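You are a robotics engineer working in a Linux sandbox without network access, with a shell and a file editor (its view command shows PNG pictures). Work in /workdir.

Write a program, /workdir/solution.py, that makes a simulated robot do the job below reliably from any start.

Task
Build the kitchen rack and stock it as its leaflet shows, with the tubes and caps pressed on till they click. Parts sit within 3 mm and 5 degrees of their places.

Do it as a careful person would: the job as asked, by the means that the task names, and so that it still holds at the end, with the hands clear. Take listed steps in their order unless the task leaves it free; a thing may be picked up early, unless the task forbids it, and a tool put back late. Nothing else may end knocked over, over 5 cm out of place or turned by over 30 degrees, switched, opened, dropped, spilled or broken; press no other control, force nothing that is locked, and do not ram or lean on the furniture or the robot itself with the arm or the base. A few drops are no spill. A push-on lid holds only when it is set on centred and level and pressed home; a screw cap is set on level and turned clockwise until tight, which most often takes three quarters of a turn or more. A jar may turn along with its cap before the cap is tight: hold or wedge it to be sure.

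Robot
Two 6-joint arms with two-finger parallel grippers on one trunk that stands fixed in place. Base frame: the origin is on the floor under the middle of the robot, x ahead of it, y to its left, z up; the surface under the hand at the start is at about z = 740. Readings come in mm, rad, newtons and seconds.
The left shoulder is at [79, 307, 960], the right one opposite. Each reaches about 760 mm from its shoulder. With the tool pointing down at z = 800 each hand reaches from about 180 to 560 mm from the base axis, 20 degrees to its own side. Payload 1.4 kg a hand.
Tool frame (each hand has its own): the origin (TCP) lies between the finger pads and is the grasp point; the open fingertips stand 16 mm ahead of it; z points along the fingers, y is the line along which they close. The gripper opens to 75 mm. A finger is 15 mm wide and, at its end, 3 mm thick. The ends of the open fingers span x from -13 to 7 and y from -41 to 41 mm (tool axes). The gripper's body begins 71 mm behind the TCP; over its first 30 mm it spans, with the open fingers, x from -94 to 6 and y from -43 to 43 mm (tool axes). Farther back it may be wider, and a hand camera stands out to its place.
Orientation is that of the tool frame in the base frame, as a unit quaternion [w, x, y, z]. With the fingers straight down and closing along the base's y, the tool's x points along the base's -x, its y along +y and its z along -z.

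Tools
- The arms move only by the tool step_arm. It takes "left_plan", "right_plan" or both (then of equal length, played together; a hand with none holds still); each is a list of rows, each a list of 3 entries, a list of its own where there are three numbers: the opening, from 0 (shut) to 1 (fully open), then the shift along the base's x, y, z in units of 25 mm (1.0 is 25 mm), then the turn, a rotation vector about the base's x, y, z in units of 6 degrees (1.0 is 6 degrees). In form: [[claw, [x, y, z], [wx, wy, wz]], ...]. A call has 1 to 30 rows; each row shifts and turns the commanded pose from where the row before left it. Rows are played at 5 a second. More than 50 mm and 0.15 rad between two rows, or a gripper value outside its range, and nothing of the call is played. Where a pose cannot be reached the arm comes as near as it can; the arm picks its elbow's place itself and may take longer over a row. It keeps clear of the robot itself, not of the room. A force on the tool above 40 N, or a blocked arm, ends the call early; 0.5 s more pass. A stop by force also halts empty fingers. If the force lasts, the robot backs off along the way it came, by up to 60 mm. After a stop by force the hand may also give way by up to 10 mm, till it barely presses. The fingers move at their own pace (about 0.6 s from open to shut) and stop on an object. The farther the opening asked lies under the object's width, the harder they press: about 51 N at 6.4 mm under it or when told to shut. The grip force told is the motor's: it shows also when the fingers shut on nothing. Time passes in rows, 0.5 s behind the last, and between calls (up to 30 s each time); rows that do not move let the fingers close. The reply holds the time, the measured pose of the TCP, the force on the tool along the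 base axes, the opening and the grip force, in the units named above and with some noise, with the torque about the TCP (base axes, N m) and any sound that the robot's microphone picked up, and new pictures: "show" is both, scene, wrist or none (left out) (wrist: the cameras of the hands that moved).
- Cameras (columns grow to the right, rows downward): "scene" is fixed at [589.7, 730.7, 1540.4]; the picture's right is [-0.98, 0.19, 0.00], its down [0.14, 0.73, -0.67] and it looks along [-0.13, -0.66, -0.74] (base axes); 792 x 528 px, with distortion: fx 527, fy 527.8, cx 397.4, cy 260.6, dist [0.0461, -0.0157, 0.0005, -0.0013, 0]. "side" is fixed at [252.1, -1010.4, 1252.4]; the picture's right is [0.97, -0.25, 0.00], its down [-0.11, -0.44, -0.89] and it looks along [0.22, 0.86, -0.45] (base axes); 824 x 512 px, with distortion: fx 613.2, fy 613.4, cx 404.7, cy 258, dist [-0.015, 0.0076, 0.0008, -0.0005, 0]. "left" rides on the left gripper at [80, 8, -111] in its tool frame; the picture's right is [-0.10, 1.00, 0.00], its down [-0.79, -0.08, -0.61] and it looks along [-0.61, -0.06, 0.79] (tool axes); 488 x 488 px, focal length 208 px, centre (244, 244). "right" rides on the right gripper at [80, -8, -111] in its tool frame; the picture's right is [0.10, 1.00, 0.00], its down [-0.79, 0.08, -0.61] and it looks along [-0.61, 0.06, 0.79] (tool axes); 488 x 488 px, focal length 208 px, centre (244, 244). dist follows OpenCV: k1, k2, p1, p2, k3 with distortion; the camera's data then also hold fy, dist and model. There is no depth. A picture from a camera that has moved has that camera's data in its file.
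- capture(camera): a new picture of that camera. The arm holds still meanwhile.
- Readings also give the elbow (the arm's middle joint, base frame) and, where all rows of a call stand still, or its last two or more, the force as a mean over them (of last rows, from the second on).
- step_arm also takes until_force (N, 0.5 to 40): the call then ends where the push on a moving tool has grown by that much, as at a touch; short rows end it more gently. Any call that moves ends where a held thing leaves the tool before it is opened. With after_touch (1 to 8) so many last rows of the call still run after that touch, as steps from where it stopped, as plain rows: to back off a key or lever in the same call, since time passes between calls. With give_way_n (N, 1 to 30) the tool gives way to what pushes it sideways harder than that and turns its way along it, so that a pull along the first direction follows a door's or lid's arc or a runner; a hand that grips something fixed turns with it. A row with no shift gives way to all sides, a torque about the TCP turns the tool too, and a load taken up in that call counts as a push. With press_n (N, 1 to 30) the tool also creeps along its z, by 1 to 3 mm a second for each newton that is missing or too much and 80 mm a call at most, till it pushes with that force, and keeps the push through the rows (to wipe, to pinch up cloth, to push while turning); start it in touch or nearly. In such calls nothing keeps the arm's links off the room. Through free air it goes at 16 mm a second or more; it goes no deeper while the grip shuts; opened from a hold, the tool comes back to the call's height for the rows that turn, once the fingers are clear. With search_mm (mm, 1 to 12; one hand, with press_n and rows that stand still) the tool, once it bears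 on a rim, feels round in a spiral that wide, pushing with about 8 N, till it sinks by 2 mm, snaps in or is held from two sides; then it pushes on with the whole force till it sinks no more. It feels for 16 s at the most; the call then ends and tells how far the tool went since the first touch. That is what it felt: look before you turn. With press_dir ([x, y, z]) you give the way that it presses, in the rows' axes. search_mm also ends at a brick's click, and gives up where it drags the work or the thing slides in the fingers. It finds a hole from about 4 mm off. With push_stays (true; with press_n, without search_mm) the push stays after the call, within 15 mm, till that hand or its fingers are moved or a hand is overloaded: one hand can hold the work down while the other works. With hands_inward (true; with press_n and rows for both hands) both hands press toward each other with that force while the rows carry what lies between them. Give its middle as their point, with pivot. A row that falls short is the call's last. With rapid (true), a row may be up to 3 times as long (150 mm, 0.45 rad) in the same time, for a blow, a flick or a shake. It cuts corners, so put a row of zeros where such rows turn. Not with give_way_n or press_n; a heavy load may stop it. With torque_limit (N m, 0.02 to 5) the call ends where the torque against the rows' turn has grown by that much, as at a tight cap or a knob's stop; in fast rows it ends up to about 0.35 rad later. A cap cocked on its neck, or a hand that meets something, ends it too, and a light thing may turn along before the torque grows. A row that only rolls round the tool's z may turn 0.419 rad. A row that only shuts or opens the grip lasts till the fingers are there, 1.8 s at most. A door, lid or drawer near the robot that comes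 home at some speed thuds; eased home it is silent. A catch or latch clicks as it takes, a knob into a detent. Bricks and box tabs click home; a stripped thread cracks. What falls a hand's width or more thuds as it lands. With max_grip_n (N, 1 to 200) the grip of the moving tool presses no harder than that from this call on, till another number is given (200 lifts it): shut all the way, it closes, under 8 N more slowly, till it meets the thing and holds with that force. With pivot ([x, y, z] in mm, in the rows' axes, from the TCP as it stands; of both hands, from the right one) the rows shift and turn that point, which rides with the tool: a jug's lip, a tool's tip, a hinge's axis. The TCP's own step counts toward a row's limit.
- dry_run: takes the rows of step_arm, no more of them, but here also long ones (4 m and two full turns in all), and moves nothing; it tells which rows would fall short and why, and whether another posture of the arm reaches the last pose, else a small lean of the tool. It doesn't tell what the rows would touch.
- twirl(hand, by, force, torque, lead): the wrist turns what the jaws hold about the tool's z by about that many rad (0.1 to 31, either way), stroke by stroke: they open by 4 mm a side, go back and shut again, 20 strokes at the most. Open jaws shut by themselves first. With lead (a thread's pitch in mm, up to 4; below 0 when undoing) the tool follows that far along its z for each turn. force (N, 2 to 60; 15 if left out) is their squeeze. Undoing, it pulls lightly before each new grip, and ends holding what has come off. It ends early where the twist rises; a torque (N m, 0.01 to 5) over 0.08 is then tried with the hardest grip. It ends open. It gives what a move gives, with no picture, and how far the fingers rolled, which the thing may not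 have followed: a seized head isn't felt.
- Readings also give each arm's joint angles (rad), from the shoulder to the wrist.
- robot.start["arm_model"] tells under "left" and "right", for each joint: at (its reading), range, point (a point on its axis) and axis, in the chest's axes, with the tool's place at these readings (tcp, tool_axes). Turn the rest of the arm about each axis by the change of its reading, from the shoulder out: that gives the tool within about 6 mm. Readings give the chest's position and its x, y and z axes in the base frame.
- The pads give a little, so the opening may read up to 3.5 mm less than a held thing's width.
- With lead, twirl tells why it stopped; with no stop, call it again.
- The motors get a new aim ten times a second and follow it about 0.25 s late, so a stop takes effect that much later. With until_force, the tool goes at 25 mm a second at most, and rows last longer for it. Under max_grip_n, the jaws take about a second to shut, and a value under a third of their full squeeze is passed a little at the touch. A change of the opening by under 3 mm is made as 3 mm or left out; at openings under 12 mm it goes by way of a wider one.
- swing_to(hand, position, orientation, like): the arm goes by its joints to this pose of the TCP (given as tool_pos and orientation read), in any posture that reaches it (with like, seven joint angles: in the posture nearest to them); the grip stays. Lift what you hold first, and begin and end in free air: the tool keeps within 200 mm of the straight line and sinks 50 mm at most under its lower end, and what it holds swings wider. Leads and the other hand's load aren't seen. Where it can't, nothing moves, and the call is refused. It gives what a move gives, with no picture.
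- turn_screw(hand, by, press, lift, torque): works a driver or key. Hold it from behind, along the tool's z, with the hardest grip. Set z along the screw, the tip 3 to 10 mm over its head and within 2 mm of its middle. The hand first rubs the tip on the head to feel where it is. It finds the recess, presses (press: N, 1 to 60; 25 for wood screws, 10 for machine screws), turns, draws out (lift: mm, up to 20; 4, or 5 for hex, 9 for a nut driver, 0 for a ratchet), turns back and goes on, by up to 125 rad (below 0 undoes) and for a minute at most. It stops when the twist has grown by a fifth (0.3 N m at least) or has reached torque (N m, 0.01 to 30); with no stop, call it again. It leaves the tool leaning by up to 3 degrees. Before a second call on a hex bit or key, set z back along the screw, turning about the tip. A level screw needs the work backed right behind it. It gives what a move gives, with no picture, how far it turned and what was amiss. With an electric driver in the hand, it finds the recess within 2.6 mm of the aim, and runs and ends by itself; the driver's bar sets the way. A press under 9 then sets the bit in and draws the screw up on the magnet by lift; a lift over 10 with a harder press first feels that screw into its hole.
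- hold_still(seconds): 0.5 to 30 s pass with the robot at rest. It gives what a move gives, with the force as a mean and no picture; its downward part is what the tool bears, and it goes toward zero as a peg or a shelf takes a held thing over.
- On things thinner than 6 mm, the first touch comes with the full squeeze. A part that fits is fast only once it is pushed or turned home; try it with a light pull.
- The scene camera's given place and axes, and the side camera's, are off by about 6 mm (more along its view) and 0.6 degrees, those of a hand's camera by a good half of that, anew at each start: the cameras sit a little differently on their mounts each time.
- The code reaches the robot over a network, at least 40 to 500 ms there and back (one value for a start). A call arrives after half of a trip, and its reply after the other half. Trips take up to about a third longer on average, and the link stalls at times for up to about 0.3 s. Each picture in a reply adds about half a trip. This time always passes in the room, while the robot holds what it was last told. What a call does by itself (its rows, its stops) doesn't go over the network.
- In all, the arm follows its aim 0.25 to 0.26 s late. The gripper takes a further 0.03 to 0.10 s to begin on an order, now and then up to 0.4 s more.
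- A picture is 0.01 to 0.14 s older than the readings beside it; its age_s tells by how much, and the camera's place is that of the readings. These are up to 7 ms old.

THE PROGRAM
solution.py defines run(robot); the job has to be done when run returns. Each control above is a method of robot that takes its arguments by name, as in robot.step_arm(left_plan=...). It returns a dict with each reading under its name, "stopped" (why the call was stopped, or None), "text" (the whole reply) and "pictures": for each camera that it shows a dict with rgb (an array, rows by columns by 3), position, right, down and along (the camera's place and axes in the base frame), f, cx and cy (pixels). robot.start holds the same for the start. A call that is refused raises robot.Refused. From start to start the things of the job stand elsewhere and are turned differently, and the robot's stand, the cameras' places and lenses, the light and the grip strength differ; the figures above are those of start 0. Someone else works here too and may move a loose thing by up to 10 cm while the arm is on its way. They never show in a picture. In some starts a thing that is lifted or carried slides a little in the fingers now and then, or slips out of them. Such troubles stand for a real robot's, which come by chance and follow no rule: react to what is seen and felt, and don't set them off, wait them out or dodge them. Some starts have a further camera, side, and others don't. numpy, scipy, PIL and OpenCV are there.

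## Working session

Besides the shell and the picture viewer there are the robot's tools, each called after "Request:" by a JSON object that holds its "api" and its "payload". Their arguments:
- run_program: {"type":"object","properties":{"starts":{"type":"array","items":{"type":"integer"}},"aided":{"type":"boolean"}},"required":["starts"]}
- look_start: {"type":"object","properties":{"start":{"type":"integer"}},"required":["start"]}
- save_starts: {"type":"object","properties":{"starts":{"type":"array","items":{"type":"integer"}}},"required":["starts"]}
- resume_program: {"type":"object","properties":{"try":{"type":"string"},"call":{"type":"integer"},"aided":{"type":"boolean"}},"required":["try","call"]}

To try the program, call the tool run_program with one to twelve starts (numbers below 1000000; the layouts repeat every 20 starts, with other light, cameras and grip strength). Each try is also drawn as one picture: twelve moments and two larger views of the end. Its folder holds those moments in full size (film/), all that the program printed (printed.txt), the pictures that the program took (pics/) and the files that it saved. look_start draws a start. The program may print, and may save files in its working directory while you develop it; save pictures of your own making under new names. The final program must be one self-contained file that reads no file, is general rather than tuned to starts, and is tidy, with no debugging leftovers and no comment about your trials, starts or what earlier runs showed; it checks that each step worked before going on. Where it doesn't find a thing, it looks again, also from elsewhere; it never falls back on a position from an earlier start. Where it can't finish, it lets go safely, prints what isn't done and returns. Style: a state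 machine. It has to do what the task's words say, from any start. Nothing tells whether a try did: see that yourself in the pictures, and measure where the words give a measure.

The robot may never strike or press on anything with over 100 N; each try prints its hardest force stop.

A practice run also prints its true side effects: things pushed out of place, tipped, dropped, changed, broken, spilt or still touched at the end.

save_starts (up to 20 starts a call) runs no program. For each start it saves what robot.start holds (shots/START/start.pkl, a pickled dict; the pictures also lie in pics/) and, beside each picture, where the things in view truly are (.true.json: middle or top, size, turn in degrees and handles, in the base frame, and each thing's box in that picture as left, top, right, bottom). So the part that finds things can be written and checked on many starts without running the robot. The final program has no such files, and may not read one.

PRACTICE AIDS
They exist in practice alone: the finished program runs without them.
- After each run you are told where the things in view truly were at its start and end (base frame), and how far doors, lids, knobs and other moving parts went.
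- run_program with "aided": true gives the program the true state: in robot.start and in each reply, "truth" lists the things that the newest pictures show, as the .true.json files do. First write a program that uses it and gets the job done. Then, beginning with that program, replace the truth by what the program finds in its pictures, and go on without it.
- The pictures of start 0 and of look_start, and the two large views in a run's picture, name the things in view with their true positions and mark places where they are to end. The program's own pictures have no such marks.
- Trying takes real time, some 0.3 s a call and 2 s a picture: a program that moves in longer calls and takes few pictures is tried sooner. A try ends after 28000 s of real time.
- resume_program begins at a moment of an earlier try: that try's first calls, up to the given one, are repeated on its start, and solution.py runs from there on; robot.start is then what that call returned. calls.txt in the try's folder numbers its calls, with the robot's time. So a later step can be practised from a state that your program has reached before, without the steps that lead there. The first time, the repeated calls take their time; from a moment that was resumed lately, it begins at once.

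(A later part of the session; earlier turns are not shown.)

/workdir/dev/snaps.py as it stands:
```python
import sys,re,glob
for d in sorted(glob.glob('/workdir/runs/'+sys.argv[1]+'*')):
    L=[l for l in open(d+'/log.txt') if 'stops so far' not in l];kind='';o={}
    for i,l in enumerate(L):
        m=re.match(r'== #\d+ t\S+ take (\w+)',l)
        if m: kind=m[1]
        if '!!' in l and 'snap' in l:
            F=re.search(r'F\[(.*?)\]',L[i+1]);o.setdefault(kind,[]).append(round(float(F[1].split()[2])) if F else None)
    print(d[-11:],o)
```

```bash
cd /workdir; cat src/p1_geometry.py src/p4_arm.py src/p5_space.py
```

```text
"""Builds the kitchen rack and stocks it as its leaflet shows.

The arms are soft and their readings are off, so every step is guided by the hand
cameras: known outlines are fitted to the pictures, and one Kalman filter keeps the
errors of both arms and the places of all parts. Units are mm, rad and newtons.
"""
import collections
import contextlib
import functools
import itertools

import cv2
import numpy as np
from scipy.ndimage import distance_transform_edt, map_coordinates
from scipy.sparse.csgraph import dijkstra
from scipy.spatial import ConvexHull, cKDTree
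from scipy.spatial.transform import Rotation

# ---------------------------------------------------------------- geometry

X, Y, Z = np.eye(3)
DEG = np.pi / 180
TABLE_Z = 740.0


def norm(v):
    return np.linalg.norm(v, axis=-1)


def unit(v):
    return v / (norm(v)[..., None] + 1e-12)


def frame(R=np.eye(3), p=(0, 0, 0)):
    """Pose matrices from rotations and places; both may be stacks."""
    R, p = np.asarray(R, float), np.asarray(p, float)
    T = np.zeros(np.broadcast_shapes(R.shape[:-2], p.shape[:-1]) + (4, 4))
    T[..., :3, :3], T[..., :3, 3], T[..., 3, 3] = R, p, 1
    return T


def shift(x=0.0, y=0.0, z=0.0):
    return frame(p=np.stack(np.broadcast_arrays(x, y, z), -1))


def spin(axis, angle):
    """Turn about the x, y or z axis (0, 1, 2)."""
    angle = np.asarray(angle, float)
    T = np.zeros(angle.shape + (4, 4))
    i, j = (axis + 1) % 3, (axis + 2) % 3
    T[..., i, i] = T[..., j, j] = np.cos(angle)
    T[..., j, i], T[..., i, j] = np.sin(angle), -np.sin(angle)
    T[..., axis, axis] = T[..., 3, 3] = 1
    return T


def inverse(T):
    R = np.swapaxes(T[..., :3, :3], -1, -2)
    return frame(R, -(R @ T[..., :3, 3:])[..., 0])


def apply(T, points):
    return points @ np.swapaxes(T[..., :3, :3], -1, -2) + T[..., None, :3, 3]


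def moved(T, by):
    """The pose shifted along the world's axes."""
    return frame(T[..., :3, :3], T[..., :3, 3] + by)


def nudge(twist):
    """Pose of a small shift and turn, given as six numbers."""
    return frame(Rotation.from_rotvec(twist[..., 3:]).as_matrix(), twist[..., :3])


def twist_of(T):
    return np.concatenate([T[..., :3, 3], Rotation.from_matrix(T[..., :3, :3]).as_rotvec()], -1)


def adjoint(T):
    """Takes a twist in T's own axes to the axes that T is given in."""
    R, p = T[:3, :3], T[:3, 3]
    return np.block([[R, np.cross(p, R.T).T], [np.zeros((3, 3)), R]])


def heading(v):
    return np.arctan2(v[..., 1], v[..., 0])


def angle_between(a, b):
    return np.arccos(np.clip((unit(a) * unit(b)).sum(-1), -1, 1))


def blend(A, B, n):
    """n poses from just after A up to B, with the origin on a straight line."""
    u = np.arange(1, n + 1)[:, None] / n
    turn = Rotation.from_matrix(B[:3, :3] @ A[:3, :3].T).as_rotvec()
    return frame(Rotation.from_rotvec(u * turn).as_matrix() @ A[:3, :3], A[:3, 3] + u * (B - A)[:3, 3])


# ---------------------------------------------------------------- arm kinematics

# The first joint is kept short of its end, where the arm would swing into the trunk.
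JOINT_LOW = np.array([-2.583, -1.536, 0.035, -1.536, 0.035, -2.059])
JOINT_HIGH = np.array([1.12, 2.059, 3.054, 1.536, 3.107, 2.059])
JOINT_STIFFNESS = np.array([300, 320, 300, 15, 15, 15]) * 1000.0
UPPER_ARM, FOREARM, WRIST_DROP = 264.0, (245.0, 60.0), 74.0
FINGERS_DOWN = frame(np.diag([-1.0, 1, -1]))
WRIST_TO_TOOL = FINGERS_DOWN @ shift(44, 0, 166.3)


def link_frames(side, q):
    """Frames behind each of the six joints, then the tool's; side is 1 for left, -1 for right."""
    q = np.moveaxis(np.asarray(q, float), -1, 0)
    steps = (shift(60, 300 * side, 960) @ spin(2, -side * q[0]),
             shift(20) @ spin(1, q[1]),
             shift(z=UPPER_ARM) @ spin(1, q[2] - np.pi / 2),
             shift(FOREARM[0], 0, FOREARM[1]) @ spin(1, q[3] - np.pi / 2),
             shift(z=-WRIST_DROP) @ spin(0, side * (q[4] - np.pi / 2)),
             spin(2, side * q[5]),
             WRIST_TO_TOOL)
    return list(itertools.accumulate(steps, np.matmul))


def joint_slack(q):
    """About how far (mm) the hand can go before a joint is at its end."""
    return 200 * np.minimum(q - JOINT_LOW, JOINT_HIGH - q).min(-1)


def joints_for(side, tool):
    """Joint angles for tool poses, and the slack (mm) left to full stretch or to a joint's end."""
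    wrist = tool @ inverse(WRIST_TO_TOOL)
    w = wrist[..., :3, 3] - (60, 300 * side, 960)
    swing = heading(w)
    M = spin(2, -swing) @ wrist
    pitch = np.arctan2(M[..., 0, 2], M[..., 2, 2])
    lean = np.arcsin(np.clip(-M[..., 1, 2], -1, 1))
    roll = np.arctan2(M[..., 1, 0], M[..., 1, 1])
    r = np.hypot(w[..., 0], w[..., 1]) - 20 + WRIST_DROP * np.sin(pitch)
    z = w[..., 2] + WRIST_DROP * np.cos(pitch)
    a, b, span = UPPER_ARM, np.hypot(*FOREARM), np.hypot(r, z)
    d = np.clip(span, 30, a + b - 1e-6)
    rise = np.arctan2(z, r)
    upper = np.pi / 2 - rise - np.arccos((a * a + d * d - b * b) / (2 * a * d))
    fore = np.arctan2(FOREARM[1], FOREARM[0]) - rise + np.arccos((b * b + d * d - a * a) / (2 * b * d))
    q = np.stack([-side * swing, upper, fore - upper + np.pi / 2, pitch - fore + np.pi / 2,
                  side * lean + np.pi / 2, side * roll], -1)
    return q, np.minimum(a + b - span, joint_slack(q))


def bearing_down(side, q, point, force):
    """The joint angles to command, so that the soft joints bear down with a force at a point of the tool."""
    signs, links = (-side, 1, 1, 1, side, side), link_frames(side, q)
    at = links[-1][..., :3, :3] @ point + links[-1][..., :3, 3]
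    lift = [s * np.cross(T[..., :3, k], at - T[..., :3, 3])[..., 2] for T, k, s in zip(links, (2, 1, 1, 1, 0, 2), signs)]
    return q - np.stack(lift, -1) * force / JOINT_STIFFNESS


def aimed(azimuth, tilt, roll=0.0):
    """Tool turned from straight down: leaning by tilt toward azimuth, then about its closing normal."""
    return spin(2, azimuth) @ spin(0, roll) @ spin(1, -np.asarray(tilt, float)) @ FINGERS_DOWN


# ---------------------------------------------------------------- arms

class Arm:
    """One arm: its readings, its command, and the model of how the true pose departs from them."""

    def __init__(self, belief, name, readings):
        self.belief, self.name, self.side = belief, name, 1 if name == "left" else -1
        self.offsets = belief.add(np.array([1, 1, 1, 2, 2, 2]) * DEG, np.array([0, 0.4, 0, 0, 0, 0]) * DEG)
        self.waves = belief.add(np.full(12, 0.5 * DEG))
        self.backlash = belief.add(np.full(6, 0.08 * DEG), 0.08 * DEG)
        self.footing = belief.add(spread(6, 4, 0.6, 0.3), np.array([0, 0, 0, 0, -0.6 * DEG, 0]))
        self.rest = belief.add(self.REST)
        self.berth = shift(280, 520 * self.side, 1030) @ aimed(45 * DEG * self.side, 15 * DEG)
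        self.q, self.lag, self.held, self.opening = None, np.zeros(6), None, -1
        self.fingers = Thing(belief, "fingers", None, frame(), spread(0.1, 0.1, 0.05, 0.05), self)
        self.read(readings)
        self.command, self.claw = self.reading, min(1.0, self.opening / FULL_OPENING)
        right, along = np.array([-0.0977 * self.side, 0.9952, 0]), np.array([-0.61, -0.0597 * self.side, 0.7902])
        mount = frame(Rotation.from_matrix(np.c_[right, np.cross(along, right), along]).as_matrix(), (80.6, 8 * self.side, -110.6))
        self.camera = Thing(belief, name, None, mount, spread(2.5, 3.5, 0.4, 0.4), self)

    REST = spread(0.9, 0.9, 0.3, 0.3)

    def read(self, readings):
        w, x, y, z = readings[self.name + "_orientation"]
        self.reading = frame(Rotation.from_quat([x, y, z, w]).as_matrix(), readings[self.name + "_tool_pos"])
        self.force = np.array(readings.get(self.name + "_mean force", readings[self.name + "_ft_force"]), float)
        opening = readings[self.name + "_gripper_width"]
        if abs(opening - self.opening) > 0.25:
            self.opening, self.fingers.shape = opening, hand_shape(opening)
        q = joints_for(self.side, self.reading)[0]
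        if self.q is not None and np.abs(q - self.q).max() > 0.0015:
            self.lag = np.clip(self.lag + (q - self.q) / (0.15 * DEG), -1, 1)
            keep = np.exp(-norm(q - self.q) / 0.8 - 0.04)
            belief = self.belief
            belief.x[self.rest] *= keep
            belief.P[self.rest] *= keep
            belief.P[:, self.rest] *= keep
            belief.loosen(self.rest, self.REST * np.sqrt(1 - keep ** 2))
        self.q = q

    def joint_errors(self, q):
        x = self.belief.x
        return x[self.offsets] + x[self.waves][:6] * np.sin(q) + x[self.waves][6:] * np.cos(q) - x[self.backlash] * self.lag

    @property
    def foot(self):
        origin = shift(60, 300 * self.side, 920)
        return origin @ nudge(self.belief.x[self.footing]) @ inverse(origin)

    @property
    def links(self):
        return [self.foot @ T for T in link_frames(self.side, self.q + self.joint_errors(self.q))]

    @property
    def pose(self):
        """Where the tool truly is."""
        return self.tool_at(self.q)

    def tool_at(self, q):
        return self.foot @ link_frames(self.side, q + self.joint_errors(q))[-1] @ nudge(self.belief.x[self.rest])

    def jacobian(self):
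        belief, signs = self.belief, (-self.side, 1, 1, 1, self.side, self.side)
        axes = np.array([s * adjoint(T)[:, 3 + k] for T, k, s in zip(self.links, (2, 1, 1, 1, 0, 2), signs)]).T
        J = belief.columns(self.offsets, axes)
        J[:, self.waves] = np.c_[axes * np.sin(self.q), axes * np.cos(self.q)]
        J[:, self.backlash] = -axes * self.lag
        J[:, self.footing] = adjoint(shift(60, 300 * self.side, 920))
        J[:, self.rest] = adjoint(self.pose)
        return J

    def joints(self, tool):
        """Joint readings at which the tool truly has these poses, and the slack left there."""
        q, slack = joints_for(self.side, inverse(self.foot) @ tool @ inverse(nudge(self.belief.x[self.rest])))
        q = q - self.joint_errors(q - self.joint_errors(q))
        return q, np.minimum(slack, joint_slack(q))

    def reading_for(self, tool):
        return link_frames(self.side, self.joints(tool)[0])[-1]

    def balls(self, q, opening, load=None):
        """Places and radii of balls that fill the hand, the forearm and a load (shape, pose in the hand)."""
        hand = hand_balls(self.side, opening)
        if load is not None:
            hand = np.vstack([hand, np.c_[apply(load[1], load[0].balls[:, :3]), load[0].balls[:, 3]]])
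        links = link_frames(self.side, q + self.joint_errors(q))
        places = [apply(self.tool_at(q), hand[:, :3]), apply(links[2], FOREARM_BALLS[:, :3]), apply(links[3], WRIST_BALLS[:, :3])]
        return np.concatenate(places, -2), np.r_[hand[:, 3], FOREARM_BALLS[:, 3], WRIST_BALLS[:, 3]]

    @property
    def load(self):
        return None if self.held is None else (self.held.shape, self.held.local)


# ---------------------------------------------------------------- free space

ROBOT_STAND = Shape([block((-178, 178), (-440, 440), (780, 1020))], STEEL,
                    blocks=[(0, 0, 178, 440, 0, 780, 868), (60, 300, 70, 70, 70, 858, 1020)])
TRAVEL_FLOOR, UNSEEN_TOP = TABLE_Z + 58, TABLE_Z + 300


def on_grid(grid, places):
    """The values of a grid over the table, under these places."""
    at = (places[..., :2] - TABLE_GRID[0, 0, :2]) / GRID_STEP
    return map_coordinates(grid, np.moveaxis(at, -1, 0), order=1, mode="nearest")


class Space:
    """What an arm has to keep clear of: a floor, solids given as (shape, pose), the other arm's balls,
    and what may stand where the table was not seen, given as a grid of distances."""

    def __init__(self, solids, other_arm=None, to_unseen=None):
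        self.solids = [(shape, inverse(pose)) for shape, pose in solids]
        self.other, self.to_unseen = other_arm, to_unseen

    def gaps(self, places, radii, table=True, within=40.0):
        """Each ball's distance from the nearest obstacle, where that is under the given reach."""
        flat = places.reshape(-1, 3)
        size = np.broadcast_to(radii, places.shape[:-1]).ravel()
        nearest = flat[:, 2] - TRAVEL_FLOOR if table else np.full(len(flat), np.inf)
        low, high = flat.min(0) - within - size.max(), flat.max(0) + within + size.max()
        for shape, to_shape in self.solids:
            centre = -to_shape[:3, 3] @ to_shape[:3, :3]
            if norm(centre - np.clip(centre, low, high)) < shape.radius:
                local = flat @ to_shape[:3, :3].T + to_shape[:3, 3]
                near = np.flatnonzero(np.maximum(shape.low - local, local - shape.high).max(1) < within + size)
                nearest[near] = np.minimum(nearest[near], shape.distance(local[near]))
        if self.to_unseen is not None:
            nearest = np.minimum(nearest, outside(on_grid(self.to_unseen, flat), flat[:, 2] - UNSEEN_TOP))
        if self.other is not None:
            centres, sizes = self.other
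            far, which = cKDTree(centres).query(flat, 3, distance_upper_bound=within + 110)
            nearest = np.minimum(nearest, (far - np.append(sizes, 0)[which]).min(1) - 15)
        return np.minimum(nearest - size, within).reshape(places.shape[:-1])


def joint_path(a, b, step):
    """Joint angles from a to b, about step mm of the hand's way apart."""
    n = int(joint_distance(a, b) / step) + 2
    return a + np.linspace(0, 1, n)[:, None] * (b - a)


def joint_distance(a, b):
    return norm((a - b) * (550, 450, 380, 220, 200, 130))


def find_route(arm, goal, space, room):
    """Joint angles to pass from where the arm is to the goal, with this much room but at the ends; or None."""
    rng = np.random.default_rng(room)
    nodes = [arm.q, goal]
    for end in (arm.q, goal):
        tool = arm.tool_at(end)
        inward = -unit((tool[:3, 3] - (60, 300 * arm.side, 0)) * (1, 1, 0))
        steps = [Z * up + inward * back for up, back in ((40, 0), (90, 20), (150, 50), (220, 110), (50, 70), (110, 140))]
        q, slack = arm.joints(moved(tool[None], np.array(steps + [-80 * tool[:3, 2]])))
        nodes += list(q[slack > 3])
    for _ in range(24):
        high = arm.q + rng.uniform(-0.2, 1.2, 6) * (goal - arm.q)
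        high[1:3] = rng.uniform(-0.1, 0.8), rng.uniform(1.5, 2.2)
        high[3] = rng.uniform(-0.1, 0.1) + (arm.q[1:4].sum() + goal[1:4].sum()) / 2 - high[1:3].sum()
        nodes.append(np.clip(high, JOINT_LOW + 0.05, JOINT_HIGH - 0.05))
    nodes = np.array(nodes)
    opening = max(arm.opening, arm.claw * FULL_OPENING)
    at_ends = space.gaps(*arm.balls(nodes[:2], opening, arm.load))
    upright = arm.held is not None and arm.held.shape.radius > 80

    def free(a, b):
        path = joint_path(nodes[a], nodes[b], 14)
        way = np.array([joint_distance(path, end) for end in nodes[:2]])
        need = np.minimum((at_ends[:, None] - 2 + room / 250 * way[..., None]).min(0), room)
        leans = upright and (arm.tool_at(path) @ arm.held.local)[:, 2, 2].min() < np.cos(40 * DEG)
        return not leans and (space.gaps(*arm.balls(path, opening, arm.load)) > need).all()

    cost, checked = joint_distance(nodes[:, None], nodes) + 60, set()
    for _ in range(300):
        length, before = dijkstra(cost, False, 1, return_predecessors=True)
        if length[0] > 1e5:
            break
        way = [0]
        while way[-1] != 1:
            way.append(before[way[-1]])
        for leg in zip(way, way[1:]):
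            if leg not in checked and not free(*leg):
                cost[leg] = cost[leg[::-1]] = 1e6
                break
            checked.add(leg)
        else:
            return nodes[way]
    return None
```

```bash
cd /workdir; sed -n 1,120p src/p2_shapes.py; cat dev/trace.py; cat dev/ev.sh dev/ed.py; cat dev/sim1.py
```

```text
# ---------------------------------------------------------------- shapes

TRAY_HALF, TRAY_CORNER, TRAY_WALL, TRAY_FLOOR, TRAY_RIM = (115.0, 75.0), 14.0, 2.5, 4.0, 18.0
PEGS = np.array([[97.0, 57, 0], [-97, 57, 0], [-97, -57, 0], [97, -57, 0]])
PEG_RADIUS, PEG_TOP, COLLAR_RADIUS = 7.6, 32.0, 12.0
BASE_PADS, SHELF_FEET = 3.0, 12.0
TUBE_RADIUS, TUBE_BORE = 11.0, 8.0
CAP_RADIUS, CAP_HEIGHT = 12.0, 21.0
BOX_LENGTH, BOX_WIDTH = 180.0, 56.0
FULL_OPENING, FINGERTIP = 75.0, 16.0

# Colours are log(R/G) and log(B/G) less those of the table, each with its spread.
GREEN = [(-0.58, 0.08, 0.24, 0.16)]
BEIGE = [(-0.13, 0.14, 0.06, 0.07)]
ORANGE = [(0.50, -0.60, 0.17, 0.30)]
STEEL = [(-0.17, 0.27, 0.09, 0.14)]
BLUE = [(-0.65, 0.65, 0.30, 0.22), (-0.16, 0.25, 0.08, 0.10)]
PINK = [(0.22, 0.34, 0.14, 0.13), (0.60, 0.40, 0.30, 0.20)]
WOOD = [(0.0, 0.0, 0.09, 0.12)]
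YELLOW = [(0.04, -0.90, 0.12, 0.35), (0.22, -0.30, 0.12, 0.16)]


class Hull:
    """A convex piece of a solid."""

    def __init__(self, points):
        self.points = np.asarray(points, float)
        self.planes = np.unique(ConvexHull(self.points).equations.round(5), axis=0)
        self.middle = (self.points.min(0) + self.points.max(0)) / 2
        self.radius = norm(self.points - self.middle).max()


def block(xs, ys, zs):
    return Hull(list(itertools.product(xs, ys, zs)))


def around(n):
    a = (np.arange(n) + 0.5) * 2 * np.pi / n
    return np.c_[np.cos(a), np.sin(a), np.zeros(n)]


def column(at, profile, n=16):
    """Upright round piece; profile lists (height, radius)."""
    return Hull(np.vstack([at + around(n) * r * 1.01 + Z * z for z, r in profile]))


def line(a, b, n):
    """Samples on an edge: their places, and the half step to the next one."""
    a, b = np.asarray(a, float), np.asarray(b, float)
    return a + (np.arange(n)[:, None] + 0.5) / n * (b - a), np.tile((b - a) / n / 2, (n, 1))


def ring(at, radius, n):
    return at + around(n) * radius, np.cross(Z, around(n)) * radius * np.pi / n * 0.6


def rounded_outline(inset):
    """Corner arcs of the tray's outline, in order, as (points, outward normals)."""
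    normals = around(16)
    centres = np.sign(normals) * (TRAY_HALF[0] - TRAY_CORNER, TRAY_HALF[1] - TRAY_CORNER, 0)
    return centres + normals * (TRAY_CORNER - inset), normals


def tray_loop(inset, z):
    points, normals = rounded_outline(inset)
    a, b = TRAY_HALF[0] - inset, TRAY_HALF[1] - inset
    u, v = TRAY_HALF[0] - TRAY_CORNER, TRAY_HALF[1] - TRAY_CORNER
    return ([(points + Z * z, np.cross(Z, normals) * 1.5)]
            + [line((-u, s * b, z), (u, s * b, z), 24) for s in (1, -1)]
            + [line((s * a, -v, z), (s * a, v, z), 15) for s in (1, -1)])


def outside(a, b):
    return np.hypot(np.maximum(a, 0), np.maximum(b, 0)) + np.minimum(np.maximum(a, b), 0)


def lattice(xs, ys, zs, radius=0.0):
    return [(*p, radius) for p in itertools.product(xs, ys, zs)]


class Shape:
    """A solid with the edges by which it is known in a picture.

    Outlines count only where something else lies behind them, creases wherever they show.
    Flanks are upright cones (place, z0, r0, z1, r1, samples) whose edges depend on the eye.
    For keeping clear, a shape is also given as blocks (x, y, half x, half y, corner radius,
    bottom, top; mirrored in x and y) and as a cloud of balls (x, y, z, radius).
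    """

    def __init__(self, hulls, colours, outlines=(), creases=(), flanks=(), blocks=(), balls=(), shiny=False):
        self.hulls, self.colours, self.flanks, self.shiny = hulls, np.array(colours), flanks, shiny
        self.outlines, self.creases = list(outlines), list(creases)
        self.blocks, self.balls = blocks, np.array(balls, float)
        self.corners = np.vstack([h.points for h in hulls])
        self.low, self.high = self.corners.min(0), self.corners.max(0)
        self.radius, self.middle = norm(self.corners).max(), (self.low + self.high) / 2

    def distance(self, points):
        """From points in the shape's axes to its blocks."""
        x, y, z = np.abs(points[..., 0]), np.abs(points[..., 1]), points[..., 2]
        nearest = np.inf
        for cx, cy, hx, hy, r, bottom, top in self.blocks:
            flat = outside(np.abs(x - cx) - hx + r, np.abs(y - cy) - hy + r) - r
            nearest = np.minimum(nearest, outside(flat, np.maximum(bottom - z, z - top)))
        return nearest

    def edges(self, eye):
        """Samples on the edges: their places, their steps, the edge that each lies on and whether that is a crease."""
        parts = list(self.outlines)
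        for at, z0, r0, z1, r1, n in self.flanks:
            to_eye = (eye - at)[:2]
            half = np.arccos(np.clip((r0 + (r1 - r0) * (eye[2] - z0) / (z1 - z0)) / norm(to_eye), -1, 1))
            for a in heading(to_eye) + half, heading(to_eye) - half:
                out = np.array([np.cos(a), np.sin(a), 0])
                parts.append(line(at + out * r0 + Z * z0, at + out * r1 + Z * z1, n))
        points, steps = zip(*parts, *self.creases)
        edge = np.repeat(np.arange(len(points)), [len(p) for p in points])
        return np.vstack(points), np.vstack(steps), edge, edge >= len(parts)

    def depth(self, eye, rays):


# ================= DEV TRACE
import sys,os,pickle,time,traceback,io
np.set_printoptions(precision=1,suppress=True,linewidth=220)
_NAME={'base':'rack base','beige shelf':'rack shelf','orange shelf':'rack shelf','cap':'corner cap','blue box':'food bag box','pink box':'glove box','yellow box':'baking paper box'}
class _Spy:
    def __init__(s,r): s.r=r;s.start=s.last=r.start;s.Refused=r.Refused;s.n=0;s.npic=0
    def __getattr__(s,k):
        f=getattr(s.r,k)
        def g(**kw):
            s.n+=1;r=f(**kw)
            if k=='dry_run':
                if 'fall short' in r['text']: print(f'   ?? #{s.n} dry',r['text'][:200])
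                return r
            s.last=r
            x=' / '.join(l for l in r['text'].split('\n') if not l.startswith(('left_','right_','chest','t:','left joints','right joints','truth','heard','stops so far')) and l.strip())[:300]
            if x: print(f'   ?? #{s.n}',x)
            if r.get('stopped') or r.get('heard'): print(f'   !! #{s.n} t{r["t"]}',r.get('stopped') or '',r.get('heard') or '')
            return r
        return g
def _truth(c,t):
    mid=apply(t.pose,t.shape.middle[None])[0]
    T=[x for x in c.robot.last.get('truth',[]) if x['name']==_NAME.get(t.kind,t.kind)]
    x=min(T,key=lambda x:norm(np.array(x['centre'])-mid),default=None)
    if x is None or norm(x['centre']-mid)>120: return ''
    return f"T{(x['centre']-mid).round().astype(int)}"+(f"y{(x['yaw']-heading(t.pose[:3,0])/DEG+90)%180-90:.0f}" if t.shape.radius>60 else '')+f"t{x['tilt']}/{np.degrees(np.arccos(np.clip(t.pose[2,2],-1,1))):.0f}"
_S=dict(fits=[],pic=None,c=None)
def _flush():
    pic,F,c=_S['pic'],_S['fits'],_S['c']
    if pic is None: return
    rgb=pic.rgb;im=cv2.resize(np.clip((rgb[...,::-1]/max(np.percentile(rgb,99),1))**.8*240,0,255).astype('uint8'),None,fx=2,fy=2,interpolation=cv2.INTER_CUBIC)
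    for f in F:
        if not len(f.outline.points): continue
        uv=f.outline.pixels(f.pose);met=getattr(f,'met',np.zeros(len(uv)))
        if len(met)!=len(uv): met=np.zeros(len(uv))
        for u,b,m in zip(uv,f.outline.border,met): cv2.circle(im,tuple(np.int32(np.clip((u+.5)*2-.5,-99,2000)*16)),15,((0,255,0) if b else (255,255,0)) if m>.4 else (0,0,255),-1,cv2.LINE_AA,4)
    cv2.imwrite(f'v{pic.n:04d}.jpg',im,[cv2.IMWRITE_JPEG_QUALITY,85])
    txt=[f"{f.kind[:8]}{'' if f.acc else ' NO'} q{f.quality:.2f} s{f.surprise:.1f}{getattr(f,'v','')} {f.step[:3]}{np.degrees(f.step[3:])} {f.tr}" for f in F if f.count and f.kind!='probe']
    if _S.get('state') in('look_around','find_parts'): txt=[t.split(' [')[0] for t in txt if ' NO' in t]
    print(f'  look #{pic.n} {pic.camera.kind[0]}',' | '.join(txt));_S['pic']=None;_S['fits']=[]
def _patch():
    fi,fa,pi,pl=Fit.__init__,Fit.accept,Cell.picture,Cell.play
    def init(s,picture,thing,*a,**k):
        fi(s,picture,thing,*a,**k);s.acc=False;s.kind=thing.kind;s.tr=_truth(_S['c'],thing) if _S['c'] and thing.kind in SHAPES else ''
        if picture is _S['pic'] and thing.kind!='probe': _S['fits'].append(s)
    def acc(s):
        fa(s);s.acc=True;s.tr=_truth(_S['c'],s.thing) if _S['c'] and s.thing.kind in SHAPES else ''
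    def pic(s,reply,camera):
        _flush()
        with open(f's{s.robot.n:04d}.pkl','wb') as o: _P(o).dump((s,camera,{k:v for k,v in reply.items() if k!='pictures'},{k:v for k,v in reply['pictures'][camera.kind].items() if k!='rgb'},cv2.imencode('.png',reply['pictures'][camera.kind]['rgb'])[1],getattr(_S.get('job'),'move',None)))
        p=pi(s,reply,camera);p.n=s.robot.n;_S.update(pic=p,c=s);return p
    def play(s,arm,commands=(),**k):
        _flush();r=pl(s,arm,commands,**k)
        if _S.get('state') in('fit','tow') or 'claw' in k:
            m=_S['job'].move;miss=''
            if arm.held is not None and hasattr(m,'turn'):
                G=s.over(m,0)@m.part.local;miss=f'miss {(m.part.pose-G)[:3,3]} {np.degrees(twist_of(m.part.pose@inverse(G))[3:])}'
            print(f"    #{s.robot.n} t{r['t']} {miss} lead {(arm.command-arm.reading)[:3,3]} F{arm.force} w{arm.opening} g{r[arm.name+'_grasp_force']}")
        return r
    Fit.__init__,Fit.accept,Cell.picture,Cell.play=init,acc,pic,play
    ju=Colours.judge
    def judge(s,pose):
        v=ju(s,pose)
        if _S['fits'] and _S['fits'][-1].outline.shape is s.shape and not hasattr(_S['fits'][-1],'v'): _S['fits'][-1].v=f' f{v.filled:.2f} v{v.in_view:.2f}'
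        return v
    Colours.judge=judge
    st=Job.step
    def step(s,state):
        _flush();_S.update(state=state.__name__,job=s,c=s.cell);R=s.cell.robot
        if state.__name__ in('choose','take','bring','fit','tow','find_parts','recover','finish','release','check'): _save(s,state.__name__,f'ck{R.n:04d}_{state.__name__}.pkl')
        m=s.move;d=''
        if state.__name__=='take':
            P=m.part.pose@m.hold;Q=m.goal@m.turn@GRIPS[m.part.kind].poses[m.grip]
            d=f"{m.part.kind} {m.arm.name} cost {m.cost:.1f} from {m.part.place} to {m.goal[:3,3]} {m.tray.kind if m.tray else 'table'} grip {m.grip} at {GRIPS[m.part.kind].points[m.grip]} open {m.opening}/{m.release} z {P[:3,2].round(2).tolist()} -> z {Q[:3,2].round(2).tolist()} x {Q[:3,0].round(2).tolist()} slack {m.arm.joints(P)[1]:.0f} {m.arm.joints(Q)[1]:.0f}"
        if state.__name__=='tow': d=f"{m.box.kind} {m.arm.name} {m.box.place} way {m.way} z {(m.box.pose@m.hook)[:3,2].round(2).tolist()}"
        print(f"== #{R.n} t{R.last['t']} {state.__name__} {d}")
        r=st(s,state);_flush();return r
    Job.step=step
class _P(pickle.Pickler):
    def persistent_id(s,o):
        if isinstance(o,_Spy): return 'robot'
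        if isinstance(o,Shape):
            for k,v in SHAPES.items():
                if v is o: return 'S'+k
        if isinstance(o,type) and globals().get(o.__name__) is o and o.__module__==Job.__module__: return 'C'+o.__name__
def _save(job,state,f):
    with open(f,'wb') as o: _P(o).dump((job,state,job.cell.robot.n))
def _load(f,robot):
    class U(pickle.Unpickler):
        def persistent_load(s,p): return robot if p=='robot' else SHAPES[p[1:]] if p[0]=='S' else globals()[p[1:]]
    return U(open(f,'rb')).load()
def run(robot):
    out=sys.stdout;sys.stdout=open('log.txt','w',buffering=1);R=_Spy(robot);_patch();t0=time.process_time()
    try:
        if robot.start['t']>1:
            job,state,R.n=_load(open('/workdir/dev/resume.txt').read().strip(),R)
            for a in job.cell.arms: a.read(robot.start)
            state=getattr(job,state)
            while state is not None: state=job.step(state)
        else: Job(R).run()
    except BaseException: traceback.print_exc(file=sys.stdout)
    _flush();print('END t',R.last['t'],'calls',R.n,'cpu',round(time.process_time()-t0))
    L=open('log.txt').read().split('\n');print('\n'.join([l[:150] for l in L if l and l[0] not in ' ='][-8:]),file=out)
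#!/bin/bash
# events: ev.sh 026_21 [from to]
grep -v 'stops so far\|^  look\|^    #\|== .* \(choose\|bring\|fit\|release\|recover\|find_parts\) $' /workdir/runs/${1/_/_start}/log.txt | awk -v a=${2:-0} -v b=${3:-99999} '{ if (match($0,/#[0-9]+/)) n=substr($0,RSTART+1,RLENGTH-1)+0; if (n>=a && n<=b) print }' | sed -E 's/ +/ /g; s/ t[0-9.]+//; s/ at \[.*(open [0-9./]+).*slack/ \1 sl/; s/\.[0-9]+//g; s/\[ /[/g; s/\.? ?\]/]/g; s/^== //; s/ take / /; s/\. / /g' | grep -v '^ !! #[0-9]* snap$' | cut -c1-150 | head -${4:-45}
import glob
def sub(f,a,b,n=1):
    f=glob.glob(f'/workdir/src/{f}_*.py')[0] if '/' not in f else f
    s=open(f).read(); assert a in s,(f,a); assert n==0 or s.count(a)==1,(f,a,s.count(a)); open(f,'w').write(s.replace(a,b))
def func(f,name,text):
    """replace def/class block"""
    import re
    f=glob.glob(f'/workdir/src/{f}_*.py')[0];L=open(f).read().split('\n')
    I=[i for i,l in enumerate(L) if re.match(rf'\s*(def|class) {name}\b',l)];assert len(I)==1,(name,I);i=I[0];ind=len(L[i])-len(L[i].lstrip());j=i+1
    while j<len(L) and (not L[j].strip() or len(L[j])-len(L[j].lstrip())>ind): j+=1
    while not L[j-1].strip(): j-=1
    if not text.strip():
        while L[i-1].strip().startswith('@'): i-=1
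        while not L[i-1].strip(): i-=1
    L[i:j]=text.strip('\n').split('\n') if text.strip() else [];open(f,'w').write('\n'.join(L))
from sim0 import *
def sim(s,seed):
    c=world(s);P=Planner(c);t=time.time();out=[f'{s}/{seed}:'];rng=np.random.default_rng(seed);n=0;when=rng.integers(0,14) if seed else -1;bad=0
    while P.next_step() and n<45:
        m=P.next_move();n+=1
        if m is None:
            out.append('NONE:'+P.next_step()[0]);bad+=1
            if bad>2: break
            continue
        if n==1: out.append(f'site {P.site[:2,3]} {heading(P.site[:3,0])/DEG:.0f}')
        if isinstance(m,Tow):
            H=m.box.pose@m.hook;out.append(f'TOW{m.box.kind[:2]}{m.arm.name[0].upper()}(sl{m.arm.joints(H)[1]:.0f} l{norm(m.way):.0f})');m.box.local=m.swept[-1];continue
        if n-1==when:
            for _ in range(200):
                a=rng.uniform(0,6.3);p=m.part;T=moved(p.pose,rng.uniform(60,100)*np.array([np.cos(a),np.sin(a),0]))
                if clearance(c.space(without=[p]),p.shape,T)>8 and on_grid(c.to_edge,T[None,:3,3])[0]>p.shape.radius and apply(T,p.shape.corners)[:,0].min()>210: p.local=T;out.append(f'*{p.kind[:2]}{T[:2,3].round()}');break
            continue
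        if m.tray is None: m.part.local=m.goal;out.append(f'>{m.part.kind[:2]}{m.arm.name[0].upper()}{m.cost:.0f}')
        else: m.part.local=shift(*m.place);m.part.parent=m.tray;out.append(f'{m.arm.name[0].upper()}{m.cost+m.goal[0,3]/100:.0f}')
    cv2.imwrite(f'/tmp/sim{s:02d}.png',plot(c,s=s))
    print(*out,'OK' if not P.next_step() else 'FAILED',f'{time.time()-t:.0f}s',flush=True)
seed=int(sys.argv[1])
for s in map(int,sys.argv[2:]): sim(s,seed and seed+s)
```

```bash
cd /workdir; dev/ev.sh 026_21 0 9999 40; cat dev/sh.py; cat dev/sim0.py; cat dev/reach2.py | head -40
```

```text
#0 look_around 
#21 short tube left cost 4 from [309 -1 750] to [272 440 750] table grip 6 open 40/40 sl 43 154
#36 long tube left cost 6 from [330 154 751] to [248 512 750] table grip 6 open 40/40 sl 145 137
#54 base left cost 0 from [540 116 742] to [370 80 743] table grip 0 open 20/20 sl 51 76
#69 tow yellow box left [686 165 740] way [-69 11 -0] z [0, -0, -0]
#77 tow yellow box left [616 177 740] way [-39 8 -0] z [0, -0, -0]
#85 yellow box left cost 16 from [574 184 740] to [584 152 740] table grip 15 open 75/75 sl 15 77
#105 long tube left cost -3 from [249 510 750] to [467 136 803] base grip 7 open 40/40 sl 127 80
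#135 long tube left cost -3 from [281 280 751] to [467 23 803] base grip 7 open 40/40 sl 158 36
#171 long tube left cost -2 from [354 540 750] to [270 137 803] base grip 13 open 40/40 sl 45 63
#210 long tube left cost 5 from [521 561 751] to [272 26 803] base grip 15 open 75/40 sl 93 103
#247 blue box left cost -3 from [471 397 740] to [369 82 747] base grip 12 open 75/75 sl 113 86
#265 beige shelf left cost -3 from [649 469 751] to [370 83 846] base grip 50 open 20/20 sl 29 99
#294 short tube left cost -4 from [476 267 750] to [467 139 895] beige shelf grip 14 open 40/40 sl 125 92
#326 short tube left cost -4 from [272 440 751] to [465 27 898] beige shelf grip 4 open 40/40 sl 118 42
#357 short tube right cost -1 from [342 -151 751] to [273 142 894] beige shelf grip 15 open 40/40 sl 55 60
#386 short tube right cost -2 from [406 -328 750] to [271 27 895] beige shelf grip 14 open 40/40 sl 107 89
#413 pink box right cost -2 from [472 -175 739] to [370 83 851] beige shelf grip 12 open 75/75 sl 64 39
release: the pink box is off its place
#440 pink box left cost 0 from [370 80 851] to [371 82 851] beige shelf grip 9 open 75/75 sl 98 99
#460 orange shelf right cost -2 from [673 -253 752] to [370 83 925] beige shelf grip 55 open 20/20 sl 38 34
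#499 cap right cost -2 from [376 -35 740] to [466 25 945] orange shelf grip 6 open 42/42 sl 124 67
#545 cap left cost -2 from [387 244 739] to [468 139 943] orange shelf grip 4 open 42/42 sl 41 109
#579 cap left cost -1 from [385 300 739] to [274 140 944] orange shelf grip 4 open 42/42 sl 109 72
 !! #627 stopped in row 3 (left hand): the force on the tool passed its limit at 40 N (the readings are from after the stop); the commanded pose is no
fit: the cap does not go home
 !! #655 stopped in row 3 (left hand): the force on the tool passed its limit at 42 N (the readings are from after the stop); the commanded pose is no
 !! #657 stopped in row 6 (left hand): the force on the tool passed its limit at 47 N (the readings are from after the stop); the commanded pose is no
recover: the left hand met something
 !! #667 stopped in row 3 (left hand): the force on the tool passed its limit at 47 N (the readings are from after the stop); the commanded pose is no
recover: the left hand met something
 !! #677 stopped in row 4 (left hand): the force on the tool passed its limit at 41 N (the readings are from after the stop); the commanded pose is no
recover: the left hand met something
 !! #687 stopped in row 4 (left hand): the force on the tool passed its limit at 41 N (the readings are from after the stop); the commanded pose is no
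recover: the left hand met something
 !! #697 stopped in row 4 (left hand): the force on the tool passed its limit at 42 N (the readings are from after the stop); the commanded pose is no
recover: the left hand met something
 !! #707 stopped in row 4 (left hand): the force on the tool passed its limit at 41 N (the readings are from after the stop); the commanded pose is no
recover: the left hand met something
 !! #717 stopped in row 4 (left hand): the force on the tool passed its limit at 41 N (the readings are from after the stop); the commanded pose is no
import sys,re
# compact log: sh.py run from to
a,b=int(sys.argv[2]),int(sys.argv[3]);n=0;K=int(sys.argv[4]) if len(sys.argv)>4 else 3
for l in open('/workdir/runs/'+sys.argv[1].replace('_','_start')+'/log.txt'):
    m=re.search(r'#(\d+)',l);n=int(m[1]) if m else n
    if not a<=n<=b: continue
    l=l.rstrip()
    if 'stops so far' in l: continue
    if 'look #' in l:
        h,_,r=l.partition(f'#{n} ');P=r[2:].split(' | ')
        if not r[2:].strip(): continue
        l=f' L{n} '+' | '.join(re.sub(r' v\d\.\d+','',p) for p in P[:K])+(f' +{len(P)-K}' if len(P)>K else '')
    l=re.sub(r' +',' ',l).replace('[ ','[').replace(' ]',']').replace('. ',' ').replace('.]',']').replace('-0 ','0 ') if 'look' in l or l.startswith(' ') else l[:230]
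    print(l)
from lab import *
def world(s):
    class R: start=pickle.load(open(f'/workdir/shots/{s}/start.pkl','rb'))
    c=Scout(R);T=truth(s)
    def add(k,P): p=Part(c.belief,k,P);p.sightings=3;p.longness=3;c.parts.append(p)
    for t in T:
        if kind_of(t): add(kind_of(t),pose_of(t))
    b=part(c,'base')[0].place;rng=np.random.default_rng(s)
    for k in ('short tube','cap'):
        while 1:
            P=shift(rng.uniform(270,560),b[1]+rng.uniform(-420,0 if k!='cap' else 200))@spin(2,rng.uniform(0,3.14))@ways_to_lie(k)[0]
            if clearance(c.space(),SHAPES[k],P)>20: add(k,P);break
    G=TABLE_GRID;c.bare=1.*((G[...,1]<b[1]+560)&(G[...,1]>-650)&(G[...,0]<b[0]+420)&~((G[...,0]>max(b[0]+200,part(c,'yellow box')[0].place[0]+45))&(abs(G[...,1]-b[1])<215)));c.map_table()
    for a in c.arms: a.q=a.joints(a.berth)[0]
    return c
def plot(c,site=None,s=''):
    im=np.full((215,350,3),255,'uint8');px=lambda p:np.int32(np.c_[175-p[:,1]/4,(950-p[:,0])/4])
    for t in c.parts:
        H=cv2.convexHull(px(apply(t.pose,t.shape.corners)));cv2.fillConvexPoly(im,H,{'base':(60,160,60),'beige shelf':(170,200,210),'orange shelf':(40,130,240),'cap':(0,120,0),'blue box':(220,120,40),'pink box':(200,120,240),'yellow box':(0,210,230)}.get(t.kind,(90,90,90)))
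    cv2.putText(im,str(s),(5,20),0,.6,(0,0,0));cv2.rectangle(im,(0,0),(349,214),(0,0,0));return im
if __name__=='__main__':
  for s in map(int,sys.argv[1:]):
    c=world(s);P=Planner(c);t=time.time();P.choose_site();out=[f'{s}: site {P.site[:2,3]} {heading(P.site[:3,0])/DEG:.0f}']
    def do(m,tag):
        if m is None or not np.isfinite(m.cost): out.append(tag+' FAIL');return False
        if m.tray is None: m.part.local=m.goal
        else: m.part.local=shift(*m.place);m.part.parent=m.tray
        out.append(f'{tag}{m.arm.name[0].upper()}{m.cost:.0f}');return True
    nm=lambda p:p.kind[:2]
    for p in P.in_the_way(SHAPES['base'],P.site[None],18): do(P.put_aside(p),'>'+nm(p))
    do(P.set_base(),'base')
    for p in sorted(P.awkward(),key=lambda p:p.shape.radius):
        m=P.put_aside(p)
        if m is None and 'box' in p.kind:
            w=P.tow(p)
            if w is None: out.append('TOW FAIL');continue
            for o in P.in_the_way(p.shape,w.swept,14):
                if o is not p: do(P.put_aside(o,[(p.shape,x) for x in w.swept[::3]]),'>>'+nm(o))
            H=p.pose@w.hook;out.append(f'tow{w.arm.name[0].upper()} t{np.degrees(np.arccos(-H[2,2])):.0f} sl{w.arm.joints(H)[1]:.0f} o{w.hook[0,3]:.0f} l{norm(w.way):.0f}');p.local=w.swept[-1]
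            if p not in P.awkward(): continue
            m=P.put_aside(p)
        do(m,f'+{nm(p)}({P.checked[p][1]:.0f})')
    cv2.imwrite(f'/tmp/sim{s:02d}.png',plot(c,s=s));out.append('|')
    while P.next_step():
        if not do(P.mount(),''): out.append(P.next_step()[0]);break
    print(*out,f'{time.time()-t:.0f}s',flush=True)
from lab import *
class R: start=pickle.load(open(f'/workdir/shots/0/start.pkl','rb'))
c=Cell(R);L=c.arms[0]
for kind in ('short tube','long tube','cap','blue box','beige shelf'):
    o=[]
    for a in (0,15,30,45,60,75,90):
        best=0
        for r in range(480,860,10):
            P=shift(60+r,300)@spin(2,a*DEG)@ways_to_lie(kind)[0]
            if np.isfinite(Stance(L,kind,P,Space([]),picking=True).cost).any(): best=r
        o.append(best)
        if kind=='cap': break
    print(kind,o)
if len(sys.argv)>1:
  D=[]
  for s in range(20):
    for t in truth(s):
        k=kind_of(t)
        if k and clicks(k):
            P=pose_of(t);v=min((P[:3,3]-(60,y,751) for y in (300,-300)),key=norm);a=angle_between(v,P[:3,2])/DEG
            D.append((round(norm(v)),s,k[:2],round(min(a,180-a))))
  print(sorted(D)[::-1][:14])
```

```bash
cd /workdir; python3 dev/snaps.py '026' | cut -c1-200 | head -50
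```

```text
026_start21 {'long': [16, 22, 16, 20], 'short': [22, 17, 20, 17], 'cap': [36, 22, -4, None, None, None]}
026_start23 {'long': [20, 24, 23, 26], 'short': [18, 15, 22]}
026_start28 {'long': [19, 19, 24]}
026_start31 {'long': [18, 19, 29, 14], 'short': [21, 11, 22, 20]}
```

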